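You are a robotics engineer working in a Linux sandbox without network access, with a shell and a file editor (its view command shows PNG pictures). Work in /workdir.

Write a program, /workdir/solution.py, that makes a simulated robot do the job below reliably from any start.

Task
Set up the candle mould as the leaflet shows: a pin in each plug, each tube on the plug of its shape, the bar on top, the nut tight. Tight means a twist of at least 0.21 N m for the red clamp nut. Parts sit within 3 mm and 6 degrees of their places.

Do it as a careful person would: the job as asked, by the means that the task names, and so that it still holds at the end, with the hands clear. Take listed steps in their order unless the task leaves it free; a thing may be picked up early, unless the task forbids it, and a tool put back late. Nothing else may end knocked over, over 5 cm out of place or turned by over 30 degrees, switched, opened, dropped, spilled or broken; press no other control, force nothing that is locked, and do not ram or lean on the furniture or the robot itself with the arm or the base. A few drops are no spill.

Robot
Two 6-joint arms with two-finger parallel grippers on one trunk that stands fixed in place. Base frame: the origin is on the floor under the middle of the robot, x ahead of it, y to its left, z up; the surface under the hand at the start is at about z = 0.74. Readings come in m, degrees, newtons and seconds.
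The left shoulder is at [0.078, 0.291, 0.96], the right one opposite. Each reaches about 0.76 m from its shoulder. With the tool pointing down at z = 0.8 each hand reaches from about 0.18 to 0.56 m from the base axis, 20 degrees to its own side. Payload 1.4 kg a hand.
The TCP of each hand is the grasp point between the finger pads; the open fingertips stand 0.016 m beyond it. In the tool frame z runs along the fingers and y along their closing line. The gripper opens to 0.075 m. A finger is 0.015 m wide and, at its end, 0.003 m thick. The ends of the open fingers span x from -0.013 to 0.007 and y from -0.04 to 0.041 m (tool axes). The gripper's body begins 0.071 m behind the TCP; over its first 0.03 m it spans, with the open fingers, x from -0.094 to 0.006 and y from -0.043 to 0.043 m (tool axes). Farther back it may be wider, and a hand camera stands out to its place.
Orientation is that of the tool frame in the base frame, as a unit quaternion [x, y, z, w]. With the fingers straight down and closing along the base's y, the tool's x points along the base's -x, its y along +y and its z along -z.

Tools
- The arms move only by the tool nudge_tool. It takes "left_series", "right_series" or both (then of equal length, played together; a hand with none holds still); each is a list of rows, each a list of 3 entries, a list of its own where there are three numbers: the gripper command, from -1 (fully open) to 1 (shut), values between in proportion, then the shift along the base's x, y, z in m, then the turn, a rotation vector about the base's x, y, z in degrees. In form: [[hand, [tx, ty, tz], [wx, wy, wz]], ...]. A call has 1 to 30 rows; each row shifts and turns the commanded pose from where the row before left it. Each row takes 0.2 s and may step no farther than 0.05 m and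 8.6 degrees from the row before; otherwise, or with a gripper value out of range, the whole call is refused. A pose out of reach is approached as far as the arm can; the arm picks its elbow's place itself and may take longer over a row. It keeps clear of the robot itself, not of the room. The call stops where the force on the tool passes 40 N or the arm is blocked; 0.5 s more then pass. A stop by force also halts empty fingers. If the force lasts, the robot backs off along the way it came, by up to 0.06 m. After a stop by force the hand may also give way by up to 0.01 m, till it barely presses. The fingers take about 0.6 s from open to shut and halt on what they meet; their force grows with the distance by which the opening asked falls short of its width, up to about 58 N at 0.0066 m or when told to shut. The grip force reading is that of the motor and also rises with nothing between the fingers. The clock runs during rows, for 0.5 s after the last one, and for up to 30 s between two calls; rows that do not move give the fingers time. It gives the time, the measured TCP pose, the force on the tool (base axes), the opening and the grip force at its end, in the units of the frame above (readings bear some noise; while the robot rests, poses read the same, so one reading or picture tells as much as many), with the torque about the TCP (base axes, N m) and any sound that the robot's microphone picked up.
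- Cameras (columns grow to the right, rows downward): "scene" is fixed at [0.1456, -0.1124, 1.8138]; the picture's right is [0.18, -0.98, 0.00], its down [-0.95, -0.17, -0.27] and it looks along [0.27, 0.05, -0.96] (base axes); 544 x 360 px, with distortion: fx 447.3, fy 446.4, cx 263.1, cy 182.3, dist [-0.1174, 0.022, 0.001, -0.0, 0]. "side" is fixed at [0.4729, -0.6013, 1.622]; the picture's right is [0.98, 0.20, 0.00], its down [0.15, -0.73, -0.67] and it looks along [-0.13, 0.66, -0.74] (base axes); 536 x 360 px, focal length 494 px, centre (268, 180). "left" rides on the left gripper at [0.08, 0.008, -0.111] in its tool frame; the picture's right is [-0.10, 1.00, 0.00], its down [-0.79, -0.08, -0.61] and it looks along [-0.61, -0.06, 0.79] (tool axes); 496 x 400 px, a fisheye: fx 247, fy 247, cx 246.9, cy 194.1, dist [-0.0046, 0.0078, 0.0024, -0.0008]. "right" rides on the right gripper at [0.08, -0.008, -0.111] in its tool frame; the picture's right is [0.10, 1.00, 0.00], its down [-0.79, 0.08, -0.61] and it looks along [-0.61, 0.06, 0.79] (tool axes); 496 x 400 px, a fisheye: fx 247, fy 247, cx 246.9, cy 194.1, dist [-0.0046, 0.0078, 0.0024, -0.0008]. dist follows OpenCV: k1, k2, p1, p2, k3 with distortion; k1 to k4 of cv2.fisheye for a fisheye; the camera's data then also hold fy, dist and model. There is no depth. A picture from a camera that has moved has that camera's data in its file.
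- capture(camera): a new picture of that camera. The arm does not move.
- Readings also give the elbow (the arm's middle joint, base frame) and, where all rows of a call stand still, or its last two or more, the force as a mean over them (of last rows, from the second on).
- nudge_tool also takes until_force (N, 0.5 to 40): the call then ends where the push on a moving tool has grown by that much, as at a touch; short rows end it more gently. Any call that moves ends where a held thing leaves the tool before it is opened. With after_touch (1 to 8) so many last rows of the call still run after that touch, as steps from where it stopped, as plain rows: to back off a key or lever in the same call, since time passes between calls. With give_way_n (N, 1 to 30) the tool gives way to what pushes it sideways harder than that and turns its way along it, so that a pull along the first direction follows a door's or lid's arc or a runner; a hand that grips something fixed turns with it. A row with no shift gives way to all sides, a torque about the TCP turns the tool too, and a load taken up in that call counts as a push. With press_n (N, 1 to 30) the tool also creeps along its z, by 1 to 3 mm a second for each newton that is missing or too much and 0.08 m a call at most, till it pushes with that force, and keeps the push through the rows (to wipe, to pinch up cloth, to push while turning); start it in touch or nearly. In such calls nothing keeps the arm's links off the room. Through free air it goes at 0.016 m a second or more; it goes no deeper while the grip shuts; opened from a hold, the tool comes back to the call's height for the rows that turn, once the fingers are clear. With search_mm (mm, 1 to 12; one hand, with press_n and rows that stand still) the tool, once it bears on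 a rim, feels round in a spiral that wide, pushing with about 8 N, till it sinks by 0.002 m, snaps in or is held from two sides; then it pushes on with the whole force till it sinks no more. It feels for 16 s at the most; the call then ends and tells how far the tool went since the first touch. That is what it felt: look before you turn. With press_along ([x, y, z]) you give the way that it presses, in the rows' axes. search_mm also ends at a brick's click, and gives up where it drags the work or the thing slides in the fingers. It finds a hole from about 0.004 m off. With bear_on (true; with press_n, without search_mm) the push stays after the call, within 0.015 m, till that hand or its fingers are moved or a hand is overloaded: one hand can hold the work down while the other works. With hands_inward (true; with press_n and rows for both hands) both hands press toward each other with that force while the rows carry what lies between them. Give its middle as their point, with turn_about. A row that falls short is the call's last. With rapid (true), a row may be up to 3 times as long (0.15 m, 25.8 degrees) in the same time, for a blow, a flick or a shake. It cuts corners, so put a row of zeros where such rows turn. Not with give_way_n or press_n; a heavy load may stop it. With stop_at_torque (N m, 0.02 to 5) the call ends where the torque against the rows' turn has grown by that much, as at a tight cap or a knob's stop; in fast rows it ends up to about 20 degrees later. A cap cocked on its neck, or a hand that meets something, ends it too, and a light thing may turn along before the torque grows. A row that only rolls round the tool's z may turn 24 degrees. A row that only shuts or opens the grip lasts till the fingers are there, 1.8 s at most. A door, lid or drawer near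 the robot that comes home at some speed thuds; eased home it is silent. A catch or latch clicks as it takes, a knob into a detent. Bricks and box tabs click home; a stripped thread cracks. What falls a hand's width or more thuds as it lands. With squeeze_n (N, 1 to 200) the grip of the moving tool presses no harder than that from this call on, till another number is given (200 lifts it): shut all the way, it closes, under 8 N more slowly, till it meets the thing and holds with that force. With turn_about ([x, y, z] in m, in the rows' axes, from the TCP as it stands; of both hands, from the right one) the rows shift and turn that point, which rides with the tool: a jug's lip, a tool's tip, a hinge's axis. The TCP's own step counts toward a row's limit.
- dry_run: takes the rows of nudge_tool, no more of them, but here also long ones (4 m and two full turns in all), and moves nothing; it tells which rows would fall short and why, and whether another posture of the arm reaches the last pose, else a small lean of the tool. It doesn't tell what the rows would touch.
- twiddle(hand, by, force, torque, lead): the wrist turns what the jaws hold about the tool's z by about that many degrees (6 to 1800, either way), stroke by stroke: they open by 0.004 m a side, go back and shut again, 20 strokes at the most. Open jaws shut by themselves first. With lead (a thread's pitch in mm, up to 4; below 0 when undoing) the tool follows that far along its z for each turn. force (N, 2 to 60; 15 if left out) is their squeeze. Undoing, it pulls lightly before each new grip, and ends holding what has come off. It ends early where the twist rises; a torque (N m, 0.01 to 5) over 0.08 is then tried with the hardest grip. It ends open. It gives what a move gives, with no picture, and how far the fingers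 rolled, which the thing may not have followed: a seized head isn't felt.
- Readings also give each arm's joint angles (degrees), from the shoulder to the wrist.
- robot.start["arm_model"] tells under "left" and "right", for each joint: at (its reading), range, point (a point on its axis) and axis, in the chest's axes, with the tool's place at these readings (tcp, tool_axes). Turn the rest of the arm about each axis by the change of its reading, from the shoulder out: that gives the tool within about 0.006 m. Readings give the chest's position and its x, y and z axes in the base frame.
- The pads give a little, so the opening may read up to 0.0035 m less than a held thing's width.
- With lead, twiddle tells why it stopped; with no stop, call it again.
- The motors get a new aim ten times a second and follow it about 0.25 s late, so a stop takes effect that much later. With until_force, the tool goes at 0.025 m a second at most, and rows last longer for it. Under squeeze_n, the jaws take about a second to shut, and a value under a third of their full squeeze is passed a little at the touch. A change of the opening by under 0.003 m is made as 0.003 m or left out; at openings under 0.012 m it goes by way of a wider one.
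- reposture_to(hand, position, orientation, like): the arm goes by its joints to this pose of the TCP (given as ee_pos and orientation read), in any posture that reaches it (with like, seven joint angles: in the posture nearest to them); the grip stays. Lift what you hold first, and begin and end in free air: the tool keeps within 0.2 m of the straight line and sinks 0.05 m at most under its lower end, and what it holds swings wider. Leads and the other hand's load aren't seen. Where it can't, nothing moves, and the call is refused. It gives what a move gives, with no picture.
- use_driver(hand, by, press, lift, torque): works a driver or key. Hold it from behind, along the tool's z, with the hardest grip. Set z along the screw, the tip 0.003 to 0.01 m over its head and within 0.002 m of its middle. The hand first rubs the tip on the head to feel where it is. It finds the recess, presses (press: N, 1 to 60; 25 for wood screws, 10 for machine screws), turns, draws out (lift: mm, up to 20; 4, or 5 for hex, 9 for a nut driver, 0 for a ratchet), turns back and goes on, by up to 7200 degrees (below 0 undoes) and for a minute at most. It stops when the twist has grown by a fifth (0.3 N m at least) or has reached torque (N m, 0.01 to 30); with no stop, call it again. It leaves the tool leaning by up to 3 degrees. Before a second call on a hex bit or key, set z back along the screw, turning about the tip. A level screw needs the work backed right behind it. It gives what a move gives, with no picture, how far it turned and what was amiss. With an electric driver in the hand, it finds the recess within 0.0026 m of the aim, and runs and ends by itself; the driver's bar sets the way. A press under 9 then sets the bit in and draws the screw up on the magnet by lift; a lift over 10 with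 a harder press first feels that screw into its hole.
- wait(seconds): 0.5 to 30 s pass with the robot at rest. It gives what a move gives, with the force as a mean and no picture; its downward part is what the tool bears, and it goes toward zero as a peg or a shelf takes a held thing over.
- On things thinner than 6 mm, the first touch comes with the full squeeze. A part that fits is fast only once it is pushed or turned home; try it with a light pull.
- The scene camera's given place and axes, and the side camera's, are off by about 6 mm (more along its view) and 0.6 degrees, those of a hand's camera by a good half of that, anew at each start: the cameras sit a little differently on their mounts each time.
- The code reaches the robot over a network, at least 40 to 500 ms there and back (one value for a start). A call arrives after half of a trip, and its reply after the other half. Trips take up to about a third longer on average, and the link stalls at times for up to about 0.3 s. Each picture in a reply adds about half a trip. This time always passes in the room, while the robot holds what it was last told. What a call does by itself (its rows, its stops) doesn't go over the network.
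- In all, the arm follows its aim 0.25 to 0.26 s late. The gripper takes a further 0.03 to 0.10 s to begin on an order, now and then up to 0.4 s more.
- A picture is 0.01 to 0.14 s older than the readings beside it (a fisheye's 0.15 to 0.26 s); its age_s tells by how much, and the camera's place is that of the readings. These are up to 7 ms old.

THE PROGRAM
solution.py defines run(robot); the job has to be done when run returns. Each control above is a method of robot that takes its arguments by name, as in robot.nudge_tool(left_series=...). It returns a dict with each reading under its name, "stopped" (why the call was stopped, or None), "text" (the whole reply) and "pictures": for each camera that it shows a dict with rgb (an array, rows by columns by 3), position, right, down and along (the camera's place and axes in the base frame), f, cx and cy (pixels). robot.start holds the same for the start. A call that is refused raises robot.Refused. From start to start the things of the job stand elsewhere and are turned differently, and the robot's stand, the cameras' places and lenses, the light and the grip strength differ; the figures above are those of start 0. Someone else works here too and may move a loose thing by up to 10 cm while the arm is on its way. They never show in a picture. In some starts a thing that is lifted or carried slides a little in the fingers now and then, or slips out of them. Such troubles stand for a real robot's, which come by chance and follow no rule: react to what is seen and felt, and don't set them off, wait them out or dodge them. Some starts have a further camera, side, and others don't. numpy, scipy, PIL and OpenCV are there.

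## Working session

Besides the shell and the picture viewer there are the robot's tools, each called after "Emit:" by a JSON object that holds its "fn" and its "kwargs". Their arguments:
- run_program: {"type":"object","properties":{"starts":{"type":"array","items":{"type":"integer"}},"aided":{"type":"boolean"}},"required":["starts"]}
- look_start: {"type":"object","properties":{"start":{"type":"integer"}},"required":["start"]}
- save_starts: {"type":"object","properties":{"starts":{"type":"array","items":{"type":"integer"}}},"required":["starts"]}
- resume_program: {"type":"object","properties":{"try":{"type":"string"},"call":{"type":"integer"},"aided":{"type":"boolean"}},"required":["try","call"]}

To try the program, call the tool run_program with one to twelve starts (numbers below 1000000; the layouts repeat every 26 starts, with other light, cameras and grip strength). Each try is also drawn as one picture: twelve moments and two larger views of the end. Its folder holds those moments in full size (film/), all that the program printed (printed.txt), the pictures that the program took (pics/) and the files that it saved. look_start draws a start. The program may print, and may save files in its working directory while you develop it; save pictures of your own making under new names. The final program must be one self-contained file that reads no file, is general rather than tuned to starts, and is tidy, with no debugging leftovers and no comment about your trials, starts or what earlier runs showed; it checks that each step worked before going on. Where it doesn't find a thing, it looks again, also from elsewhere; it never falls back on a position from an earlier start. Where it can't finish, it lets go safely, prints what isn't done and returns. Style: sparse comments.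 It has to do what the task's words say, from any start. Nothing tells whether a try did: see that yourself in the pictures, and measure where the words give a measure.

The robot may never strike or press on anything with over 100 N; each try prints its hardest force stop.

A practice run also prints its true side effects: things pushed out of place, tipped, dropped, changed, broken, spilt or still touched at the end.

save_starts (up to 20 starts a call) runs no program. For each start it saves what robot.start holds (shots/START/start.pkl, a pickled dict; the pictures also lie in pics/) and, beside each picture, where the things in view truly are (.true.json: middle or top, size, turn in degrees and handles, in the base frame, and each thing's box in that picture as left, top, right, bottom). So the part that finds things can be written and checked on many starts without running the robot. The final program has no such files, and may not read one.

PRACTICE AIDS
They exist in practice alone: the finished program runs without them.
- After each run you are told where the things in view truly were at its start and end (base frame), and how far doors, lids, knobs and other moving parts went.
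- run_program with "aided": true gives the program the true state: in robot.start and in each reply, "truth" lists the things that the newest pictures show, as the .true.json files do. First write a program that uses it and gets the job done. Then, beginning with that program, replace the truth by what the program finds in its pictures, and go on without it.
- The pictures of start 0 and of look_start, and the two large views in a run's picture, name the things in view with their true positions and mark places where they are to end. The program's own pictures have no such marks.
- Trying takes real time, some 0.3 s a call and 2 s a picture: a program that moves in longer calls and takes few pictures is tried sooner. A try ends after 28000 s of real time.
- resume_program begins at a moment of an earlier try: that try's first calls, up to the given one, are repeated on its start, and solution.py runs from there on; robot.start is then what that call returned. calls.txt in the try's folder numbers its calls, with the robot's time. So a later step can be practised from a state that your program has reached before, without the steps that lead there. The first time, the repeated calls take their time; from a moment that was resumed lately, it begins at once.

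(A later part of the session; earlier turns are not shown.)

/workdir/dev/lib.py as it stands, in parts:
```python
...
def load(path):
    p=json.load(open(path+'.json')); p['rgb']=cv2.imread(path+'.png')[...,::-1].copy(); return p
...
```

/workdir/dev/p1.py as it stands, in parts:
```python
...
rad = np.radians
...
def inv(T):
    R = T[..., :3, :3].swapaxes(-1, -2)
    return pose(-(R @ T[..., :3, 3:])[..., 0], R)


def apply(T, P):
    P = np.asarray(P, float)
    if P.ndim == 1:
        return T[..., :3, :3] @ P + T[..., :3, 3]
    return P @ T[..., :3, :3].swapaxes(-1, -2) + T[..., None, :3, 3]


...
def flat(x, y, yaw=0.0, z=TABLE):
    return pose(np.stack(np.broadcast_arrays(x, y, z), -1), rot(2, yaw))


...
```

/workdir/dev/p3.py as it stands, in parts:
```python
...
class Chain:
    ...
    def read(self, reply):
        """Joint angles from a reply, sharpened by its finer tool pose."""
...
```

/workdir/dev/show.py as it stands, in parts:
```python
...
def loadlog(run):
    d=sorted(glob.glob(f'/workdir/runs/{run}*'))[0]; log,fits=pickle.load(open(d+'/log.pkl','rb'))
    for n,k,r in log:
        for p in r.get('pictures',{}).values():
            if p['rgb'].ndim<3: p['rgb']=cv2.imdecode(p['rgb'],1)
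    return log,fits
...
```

```bash
cd /workdir/dev; cat trace.py lib.py show.py ed.py t5.py pins.py pins2.py /tmp/t.sh
```

```text
# ======== dev harness
import pickle as _pk, traceback as _tb, os as _os, time as _time, io as _io, types as _ty
np.set_printoptions(precision=1,suppress=True,linewidth=220)
U=np.repeat([1e3,57.3],3)
KIT=('wick pin','mould tube','wick bar','clamp nut','mould base')
class Rec:
    def __init__(s,robot):
        s._r=robot; s.start=robot.start; s.Refused=robot.Refused; s.log=[('start',{},robot.start)]; s.n=0; s.t=0; s.fits=[]; s.known={}; s.job=None
    def __getattr__(s,n):
        if n.startswith('_'): raise AttributeError(n)
        f=getattr(s._r,n)
        def g(**k):
            r=f(**k); s.n+=1; s.t=r.get('time',s.t)
            c=dict(r); c['pictures']={a:dict(p,rgb=cv2.imencode('.png',p['rgb'])[1]) for a,p in r.get('pictures',{}).items()}
            s.log.append((n,k,c))
            if n=='capture': _watch(r.get('truth',[]))
            if r.get('stopped') or 'out of reach' in r.get('text',''): P('STOP',r.get('stopped') or [l for l in r['text'].split('\n') if 'out of reach' in l][0][:150])
            for l in r.get('text','').split('\n'):
                if 'sound' in l or 'hear' in l: P('SOUND',l[:150])
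            return r
        return g
    def __getstate__(s): return {}
def _watch(truth):
    """reports things that moved while not in a hand"""
    held=[h.load.name.split()[0] for h in R.job.hands if h.load] if R.job else []
    for t in truth:
        if t['name']!='wick pin' and any(w in t['name'] for w in KIT):
            old=R.known.get(t['name']); mine=any(w in t['name'] for w in held)
            if old and not mine and not old[2] and (norm(np.subtract(old[0],t['centre']))>0.004 or abs(old[1]['tilt']-t['tilt'])>5): P('! moved',t['name'],old[0],'->',t['centre'],old[1]['yaw'],t['yaw'],'tilt',t['tilt'])
            R.known[t['name']]=(t['centre'],t,mine)
R=None
_F=open('trace.txt','w')
def P(*a):
    print('[%d %.0fs]'%(R.n,R.t),*a,file=_F,flush=True)
    if str(a[0]).startswith(('DONE','!')): print(('[%d %.0fs] '%(R.n,R.t)+' '.join(map(str,a)))[:260])
def _wrap(cls,name,after):
    if not hasattr(cls,name): return
    f=getattr(cls,name)
    def g(s,*a,**k):
        r=f(s,*a,**k)
        try: after(s,r,*a,**k)
        except Exception as e: P('(harness)',name,repr(e))
        return r
    g.__name__=name; setattr(cls,name,g)
_search=search; _Fit=Fit; _depth=[0]
def _shot(view,part,T,txt):
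    try:
        uv=view.project(apply(T,visible_edges(view,part,T)[:,:3])); R.fits.append((R.n,getattr(part,'name','fingers'),uv.astype(np.float32),txt))
    except Exception: pass
def search(view,part,prior,*a,**k):
    _depth[0]+=1; f=_search(view,part,prior,*a,**k); _depth[0]-=1; _logfit(view,part,prior,f); return f
def _logfit(view,part,prior,f):
    n=getattr(part,'name','fingers'); _shot(view,part,f.T,'%s %.2f'%(n[:6],f.quality)); P('    fit',n,'q %.2f sup %.0f sur %.0f'%(f.quality,f.support,getattr(f,'surprise',0)),offset(f.T,prior)*U)
class Fit(_Fit):
    def __init__(s,view,part,prior,*a,**k):
        _Fit.__init__(s,view,part,prior,*a,**k)
        if not _depth[0]: _logfit(view,part,prior,s)
def _truth():
    for n,k,r in R.log[::-1]:
        if n=='capture': return r.get('truth',[])
    return []
def _truerel(job,part,goal,near):
    """true middle of the part relative to its goal, in the mould's axes"""
    th=_truth(); b=[t for t in th if 'mould base' in t['name']] or [R.known['candle mould base'][1]]
    c=[t for t in th if part.name.split()[0] in t['name'] and 'block' not in t['name']]
    if not c: return None
    t=min(c,key=lambda t:norm(np.subtract(t['centre'],near))); y=rad(b[0]['yaw'])
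    y+=np.pi*(np.cos(y-yaw_of(job.base.T))<0)
    d=apply(inv(flat(*b[0]['centre'][:2],y)),np.array(t['centre']))-apply(goal,UP*part.height/2)
    return d*1e3,t['yaw']-b[0]['yaw'],t['tilt']
def _rel(job,g):
    h=g.hand; return offset(inv(job.base.T)@h.T@h.hold,g.goal)*U
def _aftercheck(s,r,g,*a,**k):
    h=g.hand; p=h.load; m=apply(h.T@h.hold,UP*p.height/2); est=(apply(inv(s.base.T),m)-apply(g.goal,UP*p.height/2))*1e3
    t=_truerel(s,p,g.goal,m) if R.known else None
    P(' check',_rel(s,g),'gap %.1f'%(h.gap*1e3),'hold',offset(h.hold@pose(apply(g.G,g.pinch)),inv(g.G)@pose(apply(g.G,g.pinch)))*U,*(('err',est-t[0],t[1:]) if t else ()))
def _F3(h): return h.reply[h.side+'_ft_force']
_wrap(Hand,'line',lambda s,r,T,*a,**k:P('   line',r,offset(s.T,T)*U))
_wrap(Hand,'set_gap',lambda s,r,g,**k:P('  gap %.1f -> %.1f force %s'%(g*1e3,s.gap*1e3,s.reply[s.side+'_grip_force'])))
_wrap(Hand,'calibrate',lambda s,r,*a:P('  cal',r,np.degrees(s.errors[:6])))
_wrap(Cell,'approach',lambda s,g,part,*a:P('grasp',part.name,'cost %.1f'%g.cost,g.hand.side,'tilt %.0f'%np.degrees(np.arctan2(norm(g.G[:2,2]),-g.G[2,2])),'pinch',apply(g.G,g.pinch)*1e3,'rough' if a[-1] else ''))
_wrap(Cell,'check',_aftercheck)
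_wrap(Cell,'travel',lambda s,r,h,q,*a:P('  travel',h.side,offset(h.T,h.tool(q))*U))
_wrap(Cell,'push',lambda s,r,g,h,*a,**k:P(' push to %.1f'%(h*1e3),_rel(s,g),'F',_F3(g.hand)))
_wrap(Job,'turn',lambda s,r,g,h,*a,**k:P(' turn at %.1f'%(h*1e3),r,_rel(s,g),'F',_F3(g.hand),'Tz',g.hand.twist))
_wrap(Job,'leave',lambda s,r,g,*a:P('left',*([_truerel(s,p,p.place,p.middle) for p in s.parts if p.seat is g.goal] if R.known else ())))
_wrap(Cell,'put_down',lambda s,r,g:P('! staged'))
_init=Trouble.__init__
def _tinit(s,*a): _init(s,*a); P('! trouble',*a)
Trouble.__init__=_tinit
def _verdict(job):
    R.capture(camera='scene')
    if R.known: P('DONE',' '.join('%s %s'%(p.name[:3],'?' if t is None else '%.1f/%d/%d'%(norm(t[0]),t[1]%(360//p.turns) if p.turns else 0,t[2])) for p in job.order for t in [_truerel(job,p,p.place,apply(job.base.T@p.place,UP*p.height/2))]))
    else: P('DONE')
_run=globals().get('run')
def _save(job,i): _pk.dump(dict(step=i,n=R.n,job=_dump(job.__dict__)),open('state%d.pkl'%i,'wb'))
def run(robot):
    global R
    R=Rec(robot); first=0
    R.log[0]=('start',{},dict(robot.start,pictures={a:dict(p,rgb=cv2.imencode('.png',p['rgb'])[1]) for a,p in robot.start.get('pictures',{}).items()}))
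    try:
        if RESUME:
            d=_pk.load(open(RESUME,'rb')); first,R.n=d['step'],d['n']; job=Job.__new__(Job); job.__dict__=_load(d['job'])
        else: job=Job(R)
        R.job=job
        for i,(f,*a) in enumerate(job.steps()):
            if i<first: continue
            P('==== step',i,f.__name__,[getattr(x,'name',x) for x in a]); _save(job,i)
            for k in range(3):
                try: f(*a); break
                except Trouble:
                    if k==2: raise
                    job.recover()
        _verdict(job)
    except Exception:
        P('! '+_tb.format_exc()[-250:].replace('\n',' | ')); P(_tb.format_exc())
        for c in ('scene',R.job.active.side if R.job and R.job.active else 'scene'): R.capture(camera=c)
    finally:
        _pk.dump((R.log,R.fits),open('log.pkl','wb'))
def _dump(o):
    class Pk(_pk.Pickler):
        def persistent_id(s,x):
            if x is R: return 'R'
            if isinstance(x,(type,_ty.FunctionType)) and globals().get(x.__name__) is x: return x.__name__
    b=_io.BytesIO(); Pk(b).dump(o); return b.getvalue()
def _load(b):
    class Un(_pk.Unpickler):
        def persistent_load(s,n): return globals().get(n) or type(n,(),{})
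    return Un(_io.BytesIO(b)).load()
import os,glob,json,pickle,time,sys
for _f in sorted(glob.glob('/workdir/dev/p[0-9].py')): exec(compile(open(_f).read(),_f,'exec'))
np.set_printoptions(precision=3,suppress=True,linewidth=200)
def load(path):
    p=json.load(open(path+'.json')); p['rgb']=cv2.imread(path+'.png')[...,::-1].copy(); return p
def truth(s):
    th={}
    for f in glob.glob(f'/workdir/shots/{s}/pics/*.true.json'):
        for t in json.load(open(f))['things']: th[(t['name'],tuple(t['centre']))]=t
    return list(th.values())
def draw(v,uvs,scale=2,crop=None,text='',gamma=1):
    im=np.ascontiguousarray((255*(v.image[...,::-1].clip(0,255)/255)**gamma).astype(np.uint8))
    im=cv2.resize(im,None,fx=scale,fy=scale,interpolation=cv2.INTER_CUBIC)
    for uv,c in uvs:
        for u in np.reshape(uv,(-1,2)):
            if np.all(np.abs(u)<2000): cv2.circle(im,tuple(np.round(((u+.5)*scale-.5)*16).astype(int)),14,c,-1,cv2.LINE_AA,4)
    if crop is not None:
        x,y,w,h=[int(a*scale) for a in crop]; im=cv2.copyMakeBorder(im,h,h,w,w,cv2.BORDER_CONSTANT); x=int(np.clip(x,0,im.shape[1]-2*w)); y=int(np.clip(y,0,im.shape[0]-2*h)); im=im[y+h-h//2:y+2*h-h//2,x+w-w//2:x+2*w-w//2].copy()
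    for k,t in enumerate(text.split('\n')): cv2.putText(im,t,(3,14+15*k),0,.45,(0,0,0),3); cv2.putText(im,t,(3,14+15*k),0,.45,(0,255,255),1)
    return im
def overlay(v,part,T): return v.project(apply(T,visible_edges(v,part,T)[:,:3]))
def sheet(ims,n,path='/tmp/a.png'):
    ims=list(ims)
    while len(ims)%n: ims.append(ims[0]*0)
    cv2.imwrite(path,np.vstack([np.hstack(ims[i:i+n]) for i in range(0,len(ims),n)]))
def state(path):
    import io
    class Un(pickle.Unpickler):
        def persistent_load(s,n): return globals().get(n) or (None if n=="R" else type(n,(),{}))
    job=Job.__new__(Job); job.__dict__=Un(io.BytesIO(pickle.load(open(path,'rb'))['job'])).load(); return job
"""show.py RUN calls... [-z zoom] [-p part to centre on] [-n cols] [-w window px] [-r raw]"""
from lib import *
import argparse
def loadlog(run):
    d=sorted(glob.glob(f'/workdir/runs/{run}*'))[0]; log,fits=pickle.load(open(d+'/log.pkl','rb'))
    for n,k,r in log:
        for p in r.get('pictures',{}).values():
            if p['rgb'].ndim<3: p['rgb']=cv2.imdecode(p['rgb'],1)
    return log,fits
if __name__=='__main__':
    ap=argparse.ArgumentParser(); ap.add_argument('run'); ap.add_argument('calls',type=int,nargs='*'); ap.add_argument('-z',type=float,default=1.3); ap.add_argument('-p'); ap.add_argument('-n',type=int,default=3); ap.add_argument('-w',type=int,default=110); ap.add_argument('-r',action='store_true'); ap.add_argument('-o',type=int,default=0); ap.add_argument('-g',type=float,default=.75)
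    a=ap.parse_args(); log,fits=loadlog(a.run); ims=[]
    for c in a.calls:
        i=c-a.o
        while log[i][0]!='capture': i-=1
        v=View(list(log[i][2]['pictures'].values())[0]); F={}
        for n,name,uv,txt in fits:
            if n==i+a.o and (name not in F or float(txt[-4:])>=float(F[name][1][-4:])): F[name]=(uv,txt)
        crop=None
        if a.p:
            u=[uv for name,(uv,_) in F.items() if a.p==name or (a.p in name and a.p not in F)]; crop=(*(np.mean(u[0],0) if u and len(u[0]) else (247,170)),a.w,a.w)
        im=draw(v,[] if a.r else [(uv,col) for (uv,_),col in zip(F.values(),[(0,255,0),(0,255,255),(255,255,0),(255,0,255)]*3)],a.z,crop,f'{i+a.o} '+' '.join(t for _,t in F.values()),a.g)
        ims.append(im)
    H,W=max(i.shape[0] for i in ims),max(i.shape[1] for i in ims)
    sheet([cv2.copyMakeBorder(i,0,H-i.shape[0],0,W-i.shape[1],0) for i in ims],a.n)
def edit(f,*pairs):
    f='/workdir/dev/'+f; s=open(f).read()
    for a,b in pairs:
        assert s.count(a)==1,(a,s.count(a)); s=s.replace(a,b)
    open(f,'w').write(s)
"""offline: survey + look-ahead staging on all layouts (start pictures, arms in view)"""
from lib import *
from multiprocessing import Pool
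cv2.setNumThreads(1)
class R:
    def capture(s,camera): return s.start
def one(s):
    r=R(); r.start=pickle.load(open(f'../shots/{s}/start.pkl','rb')); j=Job(r); t0=time.time(); th=truth(s)
    try: j.survey()
    except Trouble as e: return f'{s} {e}'
    out=f'{s:2d} '
    for t in th:
        for p in j.tubes+[j.bar,j.nut]:
            if p.name.split()[0] in t['name']:
                if p.T is None or norm(p.T[:2,3]-t['centre'][:2])>.03: out+=' miss:'+p.name[:3]+('?' if p.T is None else '!'); p.T=flat(*t['centre'][:2],rad(t['yaw']))
    if any(p.T is None for p in j.parts): return out+' incomplete'
    j.park=lambda h:None; j.calibrate=lambda h:None; j.survey=lambda:None; j.prepare()
    def pick(part,spot,rough):
        nonlocal out
        g=j.choose(part,spot,j.things(part),True); part.T=g.goal
        out+=' [stage %s %.1f tilt %.0f w%.0f -> %s]'%(part.name[:3],g.cost,np.degrees(np.arccos(-g.G[2,2])),g.width*1e3,(inv(j.base.T)@spot)[:2,3].round(2))
    j.pick=pick; j.put_down=lambda g:None; j.track=lambda *a:True
    for k,part in enumerate(j.order):
        if k in (0,4,5,6,7,8,9): j.review()
        g=j.choose(part,j.base.T@part.place,j.things(part)); j.active=g.hand
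        out+=' %s%s%.1f/%.0f'%(part.name[:2],g.hand.side[0].upper(),g.cost,np.degrees(np.arccos(-g.G[2,2]))); part.seat=part.place; part.in_block=False; part.T=j.base.T@part.place
    return out+' %.0fs'%(time.time()-t0)
with Pool(2) as p:
    for r in p.imap(one,[int(a) for a in sys.argv[1:]] or range(26)): print(r,flush=True)
from show import *
log,_=loadlog(sys.argv[1]); last=None
for i,(n,k,r) in enumerate(log):
    if n=='capture':
        b=[t for t in r['truth'] if 'mould base' in t['name']]
        if b: B=flat(*b[0]['centre'][:2],rad(b[0]['yaw'])%np.pi)
        p=sorted((tuple((apply(inv(B),np.array(t['centre']))[:2]*1e3).round().astype(int).tolist()),t['tilt']) for t in r['truth'] if t['name']=='wick pin' and t['centre'][2]>.8 and t['centre'][2]<.808)
        if p!=last and p: print(i,p)
        last=p or last
from show import *
for run in sys.argv[1:]:
    log,_=loadlog(run); last=None; out=[]
    for i,(n,k,r) in enumerate(log):
        if n in('capture','start'):
            p=[t['tilt'] for t in sorted(r['truth'],key=lambda t:t['centre'][0]) if t['name']=='wick pin' and t['centre'][2]<.796]
            if p!=last and p: out.append(f'{i}:{"".join(map(str,p))}')
            last=p or last
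    print(run,*out[:25])
t () 
{ 
    awk -v a=$2 -v b=$3 '{n=substr($1,2)+0} n>=a&&n<=b' $1*/trace.txt | cut -c1-${4:-170}
}
```

```bash
cd /workdir/runs; . /tmp/t.sh; t 020_start1 380 520 190 | grep -v "^\S* \S*    line" | tail -75
```

```text
[423 937s]   gap 0.0 -> 29.3 force 11.7
[424 943s]  turn at 1.9 True [  0.4  -0.4  -1.    0.1  -0.1 -89.6] F [3.9, 1.5, -0.6] Tz 0.1
[426 944s]   gap 39.0 -> 39.3 force 0.1
[427 948s]  turn at 1.6 True [ 0.4 -0.9  1.1 -0.  -0.1 -0.2] F [2.5, 1.7, 1.1] Tz 0.0
[428 951s]   gap 0.0 -> 29.3 force 11.6
[429 957s]  turn at 1.6 True [  0.3  -0.1   0.6   0.1  -0.1 -89.7] F [0.5, -1.4, -2.4] Tz 0.1
[431 958s]   gap 39.0 -> 39.3 force 0.1
[432 962s]  turn at 1.2 True [-0.4 -0.1  0.2  0.2  0.1 -0.1] F [-6.8, -3.3, -1.0] Tz -0.03
[433 965s]   gap 0.0 -> 29.3 force 12.0
[434 967s] STOP stopped in row 6 (right hand): the torque grew by the amount asked; the commanded pose is now the measured one
[434 967s]  turn at 1.2 False [  0.5   0.4   1.   -0.1  -0.3 -13.8] F [-2.7, -1.9, -1.1] Tz -0.04
[436 968s]   gap 39.0 -> 39.3 force 0.1
[437 974s]  turn at 0.9 True [-0.5 -0.7  1.   0.1  0.2  0.3] F [-5.6, -3.8, -1.0] Tz -0.04
[438 976s]   gap 0.0 -> 30.5 force 26.9
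[439 978s]  turn at 0.9 True [ 0.2  0.3  1.3  0.3  0.2 -4.2] F [5.6, 3.4, 1.0] Tz 0.06
[441 980s]  turn at 0.9 True [-0.1 -0.1  1.3  0.3  0.2 -9.4] F [6.8, 3.8, 1.0] Tz 0.08
[443 982s]  turn at 0.9 True [ -0.2  -0.1   1.2   0.1  -0.  -14.2] F [6.8, 3.6, 0.8] Tz 0.04
[445 984s]  turn at 0.9 True [  0.4   0.2   1.4   0.1   0.  -19.3] F [5.7, 3.0, 1.7] Tz 0.04
[447 986s]  turn at 0.9 True [ -0.3  -0.2   1.2   0.2   0.1 -24.2] F [4.5, 2.5, 1.1] Tz 0.03
[449 988s]  turn at 0.9 True [  0.4   0.2   1.1   0.3   0.3 -29.2] F [5.4, 2.7, 0.5] Tz 0.07
[451 990s]  turn at 0.9 True [ -0.3  -0.2   1.1   0.   -0.  -34.2] F [5.6, 3.8, 0.3] Tz 0.05
[453 992s]  turn at 0.9 True [  0.3   0.1   1.    0.1   0.2 -39.1] F [5.7, 3.1, 0.2] Tz 0.04
[455 994s]  turn at 0.9 True [ -0.5  -0.3   0.9   0.1   0.1 -44.4] F [1.4, 1.1, -0.3] Tz 0.07
[457 996s]  turn at 0.9 True [  0.4   0.1   1.    0.1   0.3 -49.4] F [4.2, 2.2, 0.9] Tz 0.05
[459 998s]  turn at 0.9 True [ -0.5  -0.4   1.1  -0.    0.  -54.1] F [4.7, 3.1, 0.1] Tz 0.06
[461 1000s]  turn at 0.9 True [ -0.1   0.2   0.8   0.1   0.3 -58.9] F [0.1, 0.4, -2.4] Tz 0.03
[463 1002s]  turn at 0.9 True [  0.2  -0.    1.1   0.1   0.2 -64. ] F [4.4, 2.8, -0.3] Tz 0.02
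[465 1004s]  turn at 0.9 True [ -0.1  -0.2   1.    0.    0.4 -68.9] F [5.6, 3.1, 1.0] Tz 0.06
[467 1007s]  turn at 0.9 True [  0.2  -0.2   1.2  -0.1   0.1 -74.4] F [5.8, 2.6, 0.8] Tz 0.05
[469 1009s]  turn at 0.9 True [ -0.1   0.    0.9  -0.    0.2 -79.2] F [-2.6, -2.1, -2.2] Tz 0.04
[471 1011s]  turn at 0.9 True [  0.    0.1   0.7   0.    0.2 -84.3] F [1.0, 0.1, -1.7] Tz 0.06
[473 1013s]  turn at 0.9 True [ -0.1   0.1   0.8   0.1   0.2 -89.2] F [2.4, 0.1, -0.3] Tz 0.06
[475 1014s]   gap 39.0 -> 39.0 force 0.0
[476 1019s]  turn at 0.6 True [-0.  -1.1  0.8 -0.   0.2  0.3] F [-4.2, -1.5, -0.6] Tz -0.03
[477 1020s]   gap 0.0 -> 30.5 force 8.8
[478 1025s]  turn at 0.6 True [ -0.3   0.1   0.4  -0.1   0.1 -89.5] F [-0.7, -0.4, -1.7] Tz 0.01
[480 1026s]   gap 39.0 -> 39.5 force 0.1
[481 1031s]  turn at 0.3 True [-0.7 -0.4  0.5  0.2  0.3  0.3] F [-6.5, -3.3, -0.9] Tz -0.04
[482 1033s]   gap 0.0 -> 29.5 force 14.4
[483 1038s]  turn at 0.3 True [  0.3  -0.1   0.4   0.1  -0.  -89.2] F [1.1, -0.2, -0.5] Tz 0.07
[485 1040s]   gap 39.0 -> 39.0 force 0.0
[486 1044s]  turn at 0.0 True [-1.   0.2  0.  -0.   0.2 -0.1] F [-4.3, -1.9, 0.7] Tz -0.01
[487 1046s]   gap 0.0 -> 29.3 force 11.8
[488 1053s]  turn at 0.0 True [ -0.3   0.7  -0.6   0.1   0.1 -89.3] F [2.6, -1.0, -1.3] Tz 0.08
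[490 1054s]   gap 39.0 -> 39.3 force 0.0
[491 1058s]  turn at 0.0 True [ 0.2 -0.8  0.1  0.1  0.1  0.3] F [-2.3, -0.9, 0.4] Tz -0.04
[492 1060s]   gap 0.0 -> 29.3 force 11.5
[493 1065s]  turn at 0.0 True [  2.3  -4.6  -1.   -0.5  -0.7 -88.5] F [4.7, 2.5, -0.2] Tz 0.2
[495 1066s]   gap 39.0 -> 39.5 force 0.1
[496 1071s]  turn at 0.0 True [-0.1 -0.9  0.1  0.   0.1  0.1] F [-5.2, -1.8, -0.5] Tz -0.05
[497 1072s]   gap 0.0 -> 29.7 force 13.5
[498 1078s]  turn at 0.0 True [  2.8  -6.1   0.1  -0.6  -1.2 -88.7] F [4.0, 2.4, 0.0] Tz 0.11
[500 1079s]   gap 39.0 -> 39.0 force 0.1
[501 1084s]  turn at 0.0 True [-0.9 -0.4  0.5  0.1  0.3  0. ] F [-6.9, -2.8, -1.0] Tz -0.02
[502 1085s]   gap 0.0 -> 29.5 force 13.2
[503 1090s]  turn at 0.0 True [  2.2  -5.    0.5  -0.6  -1.2 -88.9] F [-0.3, -0.3, 0.2] Tz 0.12
[505 1092s]   gap 39.0 -> 39.3 force 0.0
[506 1096s]  turn at 0.0 True [-0.3 -0.3  0.1  0.1  0.   0.4] F [-3.3, -2.0, -0.2] Tz -0.03
[507 1098s]   gap 0.0 -> 29.3 force 11.5
[508 1103s]  turn at 0.0 True [  7.9 -16.3   1.7  -1.6  -3.6 -89.5] F [3.4, 1.3, -0.1] Tz 0.04
[510 1105s] STOP right hand out of reach, approached as far as the arm can: row 1 (row 1: the arm can't take that pose from this posture; short by 0.0 m and 4.0 degree
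[510 1105s]   gap 39.0 -> 39.0 force 0.0
[511 1109s]  turn at 0.0 True [-30.2  12.9   0.5  -0.7   3.5  -1.9] F [-3.6, -5.4, -0.2] Tz -0.12
[512 1113s]   gap 0.0 -> 0.0 force 0.0
[512 1113s] ! trouble the fingers missed the nut
[514 1118s]   gap 39.0 -> 39.0 force 0.1
[515 1125s]  turn at 7.2 True [-11.6  16.1   8.8  -0.2   0.   -0.5] F [-4.8, -2.1, -1.0] Tz -0.06
[516 1128s]   gap 0.0 -> 0.0 force 0.1
[516 1128s] ! trouble the fingers missed the nut
[518 1133s]   gap 39.0 -> 39.0 force 0.0
[519 1139s]  turn at 7.2 True [-9.7 16.2  8.5 -0.4 -0.2 -0.3] F [-4.3, -1.8, -0.4] Tz -0.05
[520 1142s]   gap 0.0 -> 0.3 force 0.0
[520 1142s] ! trouble the fingers missed the nut
[520 1142s] ! raceback (most recent call last): |   File "solution.py", line 1799, in run |     try: f(*a); break |          ~^^^^ |   File "solution.py", line 1650, in tighten |     raise T
[520 1142s] Traceback (most recent call last):
```

```bash
cd /workdir/dev; cat > /tmp/q.py <<'E'
from show import *
log,_=loadlog('020_start1')
for i in range(420,522):
    n,k,r=log[i]
    if n=='capture':
        print(i,[(t['name'][:12],np.round(t['centre'],4).tolist(),t['yaw']) for t in r['truth'] if any(w in t['name'] for w in('nut','base','bar'))])
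    elif 'stop_at_torque' in k: print(i,r['right_wrist_torque'],r['right_finger_gap'],r['right_grip_force'],r['stopped'])
E
python3 -c "exec(open('/tmp/q.py').read())" | tail -32; python3 show.py 020_start1 484 489 494 499 504 509 -z 1
```

```text
442 [('wick bar', [0.48, -0.056, 0.835], -90.0), ('red clamp nu', [0.48, -0.055, 0.849], 31.0), ('candle mould', [0.48, -0.055, 0.796], -90.0)]
444 [('wick bar', [0.48, -0.056, 0.835], -90.0), ('red clamp nu', [0.48, -0.055, 0.849], 26.0), ('candle mould', [0.48, -0.055, 0.796], -90.0)]
446 [('wick bar', [0.48, -0.056, 0.835], -90.0), ('red clamp nu', [0.48, -0.055, 0.849], 21.0), ('candle mould', [0.48, -0.055, 0.796], -90.0)]
448 [('wick bar', [0.48, -0.056, 0.835], -90.0), ('red clamp nu', [0.48, -0.055, 0.849], 17.0), ('candle mould', [0.48, -0.055, 0.796], -90.0)]
450 [('wick bar', [0.48, -0.056, 0.835], -90.0), ('red clamp nu', [0.48, -0.055, 0.849], 12.0), ('candle mould', [0.48, -0.055, 0.796], -90.0)]
452 [('wick bar', [0.48, -0.056, 0.835], -90.0), ('red clamp nu', [0.48, -0.055, 0.849], 7.0), ('candle mould', [0.48, -0.055, 0.796], -90.0)]
454 [('wick bar', [0.48, -0.056, 0.835], -90.0), ('red clamp nu', [0.48, -0.055, 0.849], 2.0), ('candle mould', [0.48, -0.055, 0.796], -90.0)]
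456 [('wick bar', [0.48, -0.056, 0.835], -90.0), ('red clamp nu', [0.48, -0.055, 0.849], -3.0), ('candle mould', [0.48, -0.055, 0.796], -90.0)]
458 [('wick bar', [0.48, -0.056, 0.835], -90.0), ('red clamp nu', [0.48, -0.055, 0.849], -8.0), ('candle mould', [0.48, -0.055, 0.796], -90.0)]
460 [('wick bar', [0.48, -0.056, 0.835], -90.0), ('red clamp nu', [0.48, -0.055, 0.849], -12.0), ('candle mould', [0.48, -0.055, 0.796], -90.0)]
462 [('wick bar', [0.48, -0.056, 0.835], -90.0), ('red clamp nu', [0.48, -0.055, 0.849], -17.0), ('candle mould', [0.48, -0.055, 0.796], -90.0)]
464 [('wick bar', [0.48, -0.056, 0.835], -90.0), ('red clamp nu', [0.48, -0.055, 0.849], -21.0), ('candle mould', [0.48, -0.055, 0.796], -90.0)]
466 [('wick bar', [0.48, -0.056, 0.835], -90.0), ('red clamp nu', [0.48, -0.055, 0.848], -26.0), ('candle mould', [0.48, -0.055, 0.796], -90.0)]
468 [('wick bar', [0.48, -0.056, 0.835], -90.0), ('red clamp nu', [0.48, -0.055, 0.848], -31.0), ('candle mould', [0.48, -0.055, 0.796], -90.0)]
470 [('wick bar', [0.48, -0.056, 0.835], -90.0), ('red clamp nu', [0.48, -0.055, 0.848], -36.0), ('candle mould', [0.48, -0.055, 0.796], -90.0)]
472 [('wick bar', [0.48, -0.056, 0.835], -90.0), ('red clamp nu', [0.48, -0.055, 0.848], -41.0), ('candle mould', [0.48, -0.055, 0.796], -90.0)]
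474 [('wick bar', [0.48, -0.056, 0.835], -90.0), ('red clamp nu', [0.48, -0.055, 0.848], -46.0), ('candle mould', [0.48, -0.055, 0.796], -90.0)]
478 [0.05, -0.06, 0.01] 0.0295 10.6 None
479 [('wick bar', [0.48, -0.056, 0.835], -90.0), ('red clamp nu', [0.48, -0.055, 0.848], -130.0), ('candle mould', [0.48, -0.055, 0.796], -90.0)]
483 [-0.01, 0.06, 0.07] 0.029 11.9 None
484 [('wick bar', [0.48, -0.056, 0.835], -90.0), ('red clamp nu', [0.48, -0.055, 0.848], 143.0), ('candle mould', [0.48, -0.055, 0.796], -90.0)]
488 [0.1, 0.06, 0.08] 0.0293 12.1 None
489 [('wick bar', [0.48, -0.056, 0.835], -90.0), ('red clamp nu', [0.48, -0.055, 0.848], 54.0), ('candle mould', [0.48, -0.055, 0.796], -90.0)]
493 [0.07, 0.1, 0.2] 0.0295 6.8 None
494 [('wick bar', [0.48, -0.056, 0.835], -90.0), ('red clamp nu', [0.48, -0.055, 0.847], 13.0), ('candle mould', [0.48, -0.055, 0.796], -90.0)]
498 [0.0, 0.01, 0.11] 0.029 10.7 None
499 [('wick bar', [0.48, -0.056, 0.835], -90.0), ('red clamp nu', [0.48, -0.055, 0.847], 11.0), ('candle mould', [0.48, -0.055, 0.796], -90.0)]
503 [0.01, -0.04, 0.12] 0.0293 7.1 None
504 [('wick bar', [0.48, -0.056, 0.835], -90.0), ('red clamp nu', [0.48, -0.055, 0.847], 8.0), ('candle mould', [0.48, -0.055, 0.796], -90.0)]
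508 [0.02, -0.04, 0.04] 0.019 2.4 None
509 [('wick bar', [0.48, -0.056, 0.835], -90.0), ('red clamp nu', [0.48, -0.055, 0.847], 8.0), ('candle mould', [0.48, -0.055, 0.796], -90.0)]
521 [('wick bar', [0.48, -0.056, 0.835], -90.0), ('red clamp nu', [0.48, -0.055, 0.847], 8.0), ('candle mould', [0.48, -0.055, 0.796], -90.0)]
```

View /tmp/a.png

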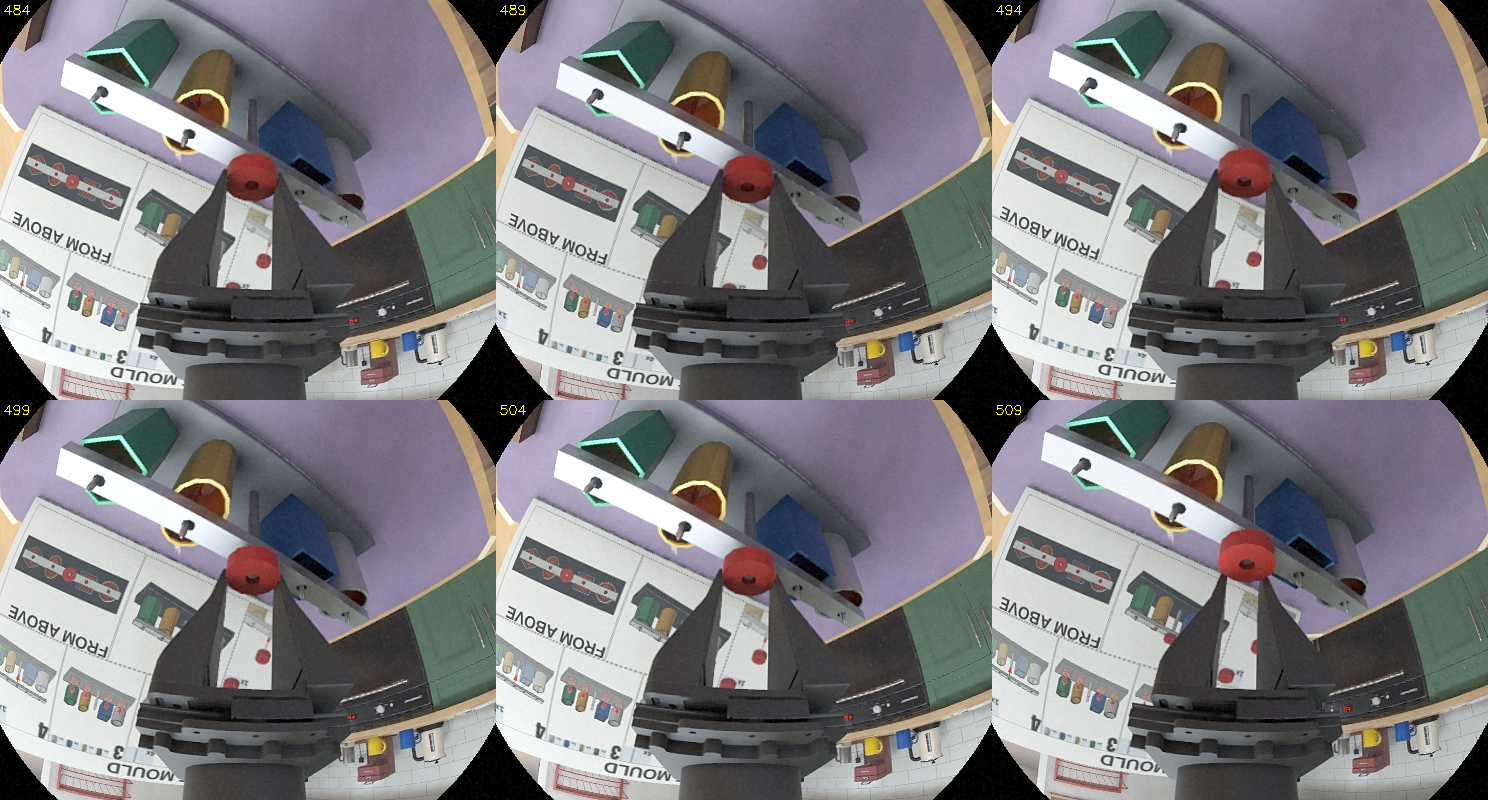

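```bash
cd /workdir/dev; ls ../runs; cat > pins3.py <<'E'
from show import *
for run in sys.argv[1:]:
    log,_=loadlog(run); hist={}; t=0; B=None
    for i,(n,k,r) in enumerate(log):
        t=r.get('time',t)
        if n=='capture':
            b=[x for x in r['truth'] if 'mould base' in x['name']]
            if b: B=flat(*b[0]['centre'][:2],rad(b[0]['yaw'])%np.pi)
            for x in r['truth']:
                if x['name']=='wick pin' and .8<x['centre'][2]<.807 and B is not None:
                    p=apply(inv(B),np.array(x['centre']))[:2]*1e3
                    s=min((100,44,-44,-100),key=lambda a:abs(a-p[0]))
                    if abs(p[0]-s)<6 and abs(p[1])<6:
                        h=hist.setdefault(s,[]); v=(int(round(p[0]-s)),int(round(p[1])),int(x['tilt']))
                        if not h or h[-1][1]!=v: h.append((int(t),v))
    print(run,int(t))
    for s,h in hist.items(): print('  ',s,' '.join('%d:%d,%d/%d'%(a,*v) for a,v in h[:14]))
E
python3 pins3.py 020_start0 020_start1 020_start2 020_start3 020_start4 020_start10 020_start13 020_start18 010_start 011 012; python3 - <<'E'
import json,glob
print(json.load(open(glob.glob('/workdir/shots/0/pics/*scene*.true.json')[0])))
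E
```

```text
003_start4
004_start0
005_start0
006_start0
006_start3
006_start4
007_start8
008_start0
008_start8
009_start0
010_start0
010_start2
010_start8
011_start8
012_start8
013_start8
014_start8
015_start8
016_start1
016_start3
017_start1
018_start8
019_start8
020_start0
020_start1
020_start10
020_start13
020_start18
020_start2
020_start3
020_start4
020_start0 1453
   -100 156:0,1/1 654:0,0/0 693:0,-2/3 733:2,0/3 772:1,-2/3 811:0,-1/2 891:0,-2/2 943:0,-1/2 982:0,2/3 1060:0,0/0 1099:-1,-1/2 1138:0,-1/1 1263:0,-1/2 1302:1,0/2
   -44 213:1,0/1 654:0,-1/1 693:-1,-1/2 733:0,-2/3 811:0,-2/2 982:0,-2/3 1021:0,-2/2 1060:1,-2/3 1099:0,-2/2 1138:0,-1/2 1263:0,-2/2 1302:0,-2/3 1418:0,-1/2 1453:0,-2/3
   44 280:-1,0/1 654:-1,-1/2 693:-1,-1/3 811:-2,-1/3 891:-1,-1/3
   100 337:-1,1/2 575:-1,1/3 654:-2,0/2 693:-1,0/2 733:-1,-2/3 772:-2,0/2 811:-2,0/3 849:-2,-1/3 982:-1,-1/3 1021:-2,0/3 1099:-1,1/2 1180:-2,1/3 1302:-2,0/3 1341:-1,0/3
020_start1 1142
   100 134:1,1/2 263:1,1/3 442:1,2/3 585:-1,0/1 636:-1,0/2 1064:-1,0/1
   44 179:0,-1/2 585:0,1/1 847:0,0/0 887:0,1/1 915:0,0/0 1142:0,1/1
   -44 222:0,-2/2 313:0,-2/3 585:-1,-1/2 711:-1,-1/1 738:-1,0/1 751:-1,0/2 765:-1,0/1 861:-1,0/2 901:-1,0/1 915:-1,0/2 1142:-1,0/1
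   -100 263:0,-2/3 585:-1,-1/2 636:-1,0/1 987:-1,0/2 1142:-1,0/1
020_start2 360
   -100 135:0,1/1
   -44 233:0,2/3
   44 285:-1,1/2
   100 333:-1,1/2
020_start3 258
   -100 130:0,1/2
   -44 170:-1,-1/2
   44 212:1,1/2
020_start4 500
   100 181:0,1/3
   44 325:1,1/2
   -44 429:0,1/3
   -100 491:-1,-2/3
020_start10 370
   100 261:0,1/2
   44 312:-1,0/2
020_start13 312
   -100 159:-1,1/2
   -44 206:0,-2/3
   44 260:0,-1/2
020_start18 240
010_start 361
   -100 143:1,0/1 150:-1,-1/2
   -44 214:0,0/1 220:-1,2/3
   44 278:0,-1/2 285:-1,0/1
   100 335:0,-2/3 342:-1,-2/3
011 530
   -100 439:0,2/3 469:-1,-1/1 477:0,1/1 485:-1,-1/2 492:0,2/3
   -44 439:1,1/2 469:2,1/3 492:1,1/3 523:1,2/3 530:1,3/5
   44 439:0,-2/3 477:0,-2/2 485:1,-2/2 492:1,1/1 530:1,0/1
   100 439:-1,1/2 463:-1,1/3 469:-2,1/3 477:-1,2/3 530:-1,2/4
012 470
   44 439:0,-2/3
   100 439:-1,1/2
   -100 462:0,2/3
   -44 462:1,1/2
{'time_s': 0.0, 'things': [{'name': 'wick pin', 'centre': [0.395, -0.145, 0.793], 'size': [0.004, 0.004, 0.09], 'yaw': -57.0, 'tilt': 2, 'foot_top_z': [0.748, 0.838]}, {'name': 'wick pin', 'centre': [0.425, -0.126, 0.793], 'size': [0.004, 0.004, 0.09], 'yaw': -57.0, 'tilt': 2, 'foot_top_z': [0.748, 0.838]}, {'name': 'wick pin', 'centre': [0.455, -0.106, 0.793], 'size': [0.004, 0.004, 0.09], 'yaw': -57.0, 'tilt': 2, 'foot_top_z': [0.748, 0.838]}, {'name': 'wick pin', 'centre': [0.485, -0.087, 0.793], 'size': [0.004, 0.004, 0.09], 'yaw': -57.0, 'tilt': 2, 'foot_top_z': [0.748, 0.838]}, {'name': 'round mould tube', 'centre': [0.568, 0.186, 0.775], 'size': [0.046, 0.046, 0.07], 'yaw': 140.0, 'tilt': 0, 'foot_top_z': [0.74, 0.81], 'box': [165, 104, 186, 133]}, {'name': 'square mould tube', 'centre': [0.353, 0.316, 0.775], 'size': [0.042, 0.042, 0.07], 'yaw': 22.0, 'tilt': 0, 'foot_top_z': [0.74, 0.81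], 'box': [88, 181, 116, 205]}, {'name': 'oval mould tube', 'centre': [0.565, 0.085, 0.775], 'size': [0.036, 0.053, 0.07], 'yaw': -101.0, 'tilt': 0, 'foot_top_z': [0.74, 0.81], 'box': [203, 111, 222, 141]}, {'name': 'hexagonal mould tube', 'centre': [0.517, 0.406, 0.775], 'size': [0.043, 0.05, 0.07], 'yaw': 115.0, 'tilt': 0, 'foot_top_z': [0.74, 0.81]}, {'name': 'wick bar', 'centre': [0.331, 0.132, 0.745], 'size': [0.256, 0.018, 0.01], 'yaw': 83.0, 'tilt': 0, 'foot_top_z': [0.74, 0.75], 'box': [127, 196, 227, 235]}, {'name': 'red clamp nut', 'centre': [0.558, -0.028, 0.747], 'size': [0.032, 0.032, 0.015], 'yaw': -121.0, 'tilt': 0, 'foot_top_z': [0.74, 0.755], 'box': [251, 133, 263, 146]}, {'name': 'indigo ring tile', 'centre': [0.349, -0.415, 0.754], 'size': [0.054, 0.038, 0.028], 'yaw': -82.0, 'tilt': 0, 'foot_top_z': [0.74, 0.768], 'box': [389, 237, 411, 254]}, {'name': 'orange ring tile', 'centre': [0.349, -0.327, 0.754], 'size': [0.054, 0.038, 0.028], 'yaw': -82.0, 'tilt': 0, 'foot_top_z': [0.74, 0.768], 'box': [353, 231, 376, 248]}, {'name': 'magenta ring tile', 'centre': [0.423, -0.415, 0.754], 'size': [0.054, 0.038, 0.028], 'yaw': -98.0, 'tilt': 0, 'foot_top_z': [0.74, 0.768], 'box': [393, 206, 415, 226]}, {'name': 'candle mould base', 'centre': [0.48, 0.145, 0.796], 'size': [0.27, 0.08, 0.112], 'yaw': -90.0, 'tilt': 0, 'foot_top_z': [0.74, 0.852], 'box': [148, 136, 240, 181]}, {'name': 'yellow ring tile', 'centre': [0.423, -0.327, 0.754], 'size': [0.054, 0.038, 0.028], 'yaw': -98.0, 'tilt': 0, 'foot_top_z': [0.74, 0.768], 'box': [358, 200, 380, 220]}, {'name': 'green ring tile', 'centre': [0.349, -0.239, 0.754], 'size': [0.054, 0.038, 0.028], 'yaw': -98.0, 'tilt': 0, 'foot_top_z': [0.74, 0.768], 'box': [319, 224, 341, 244]}]}
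```

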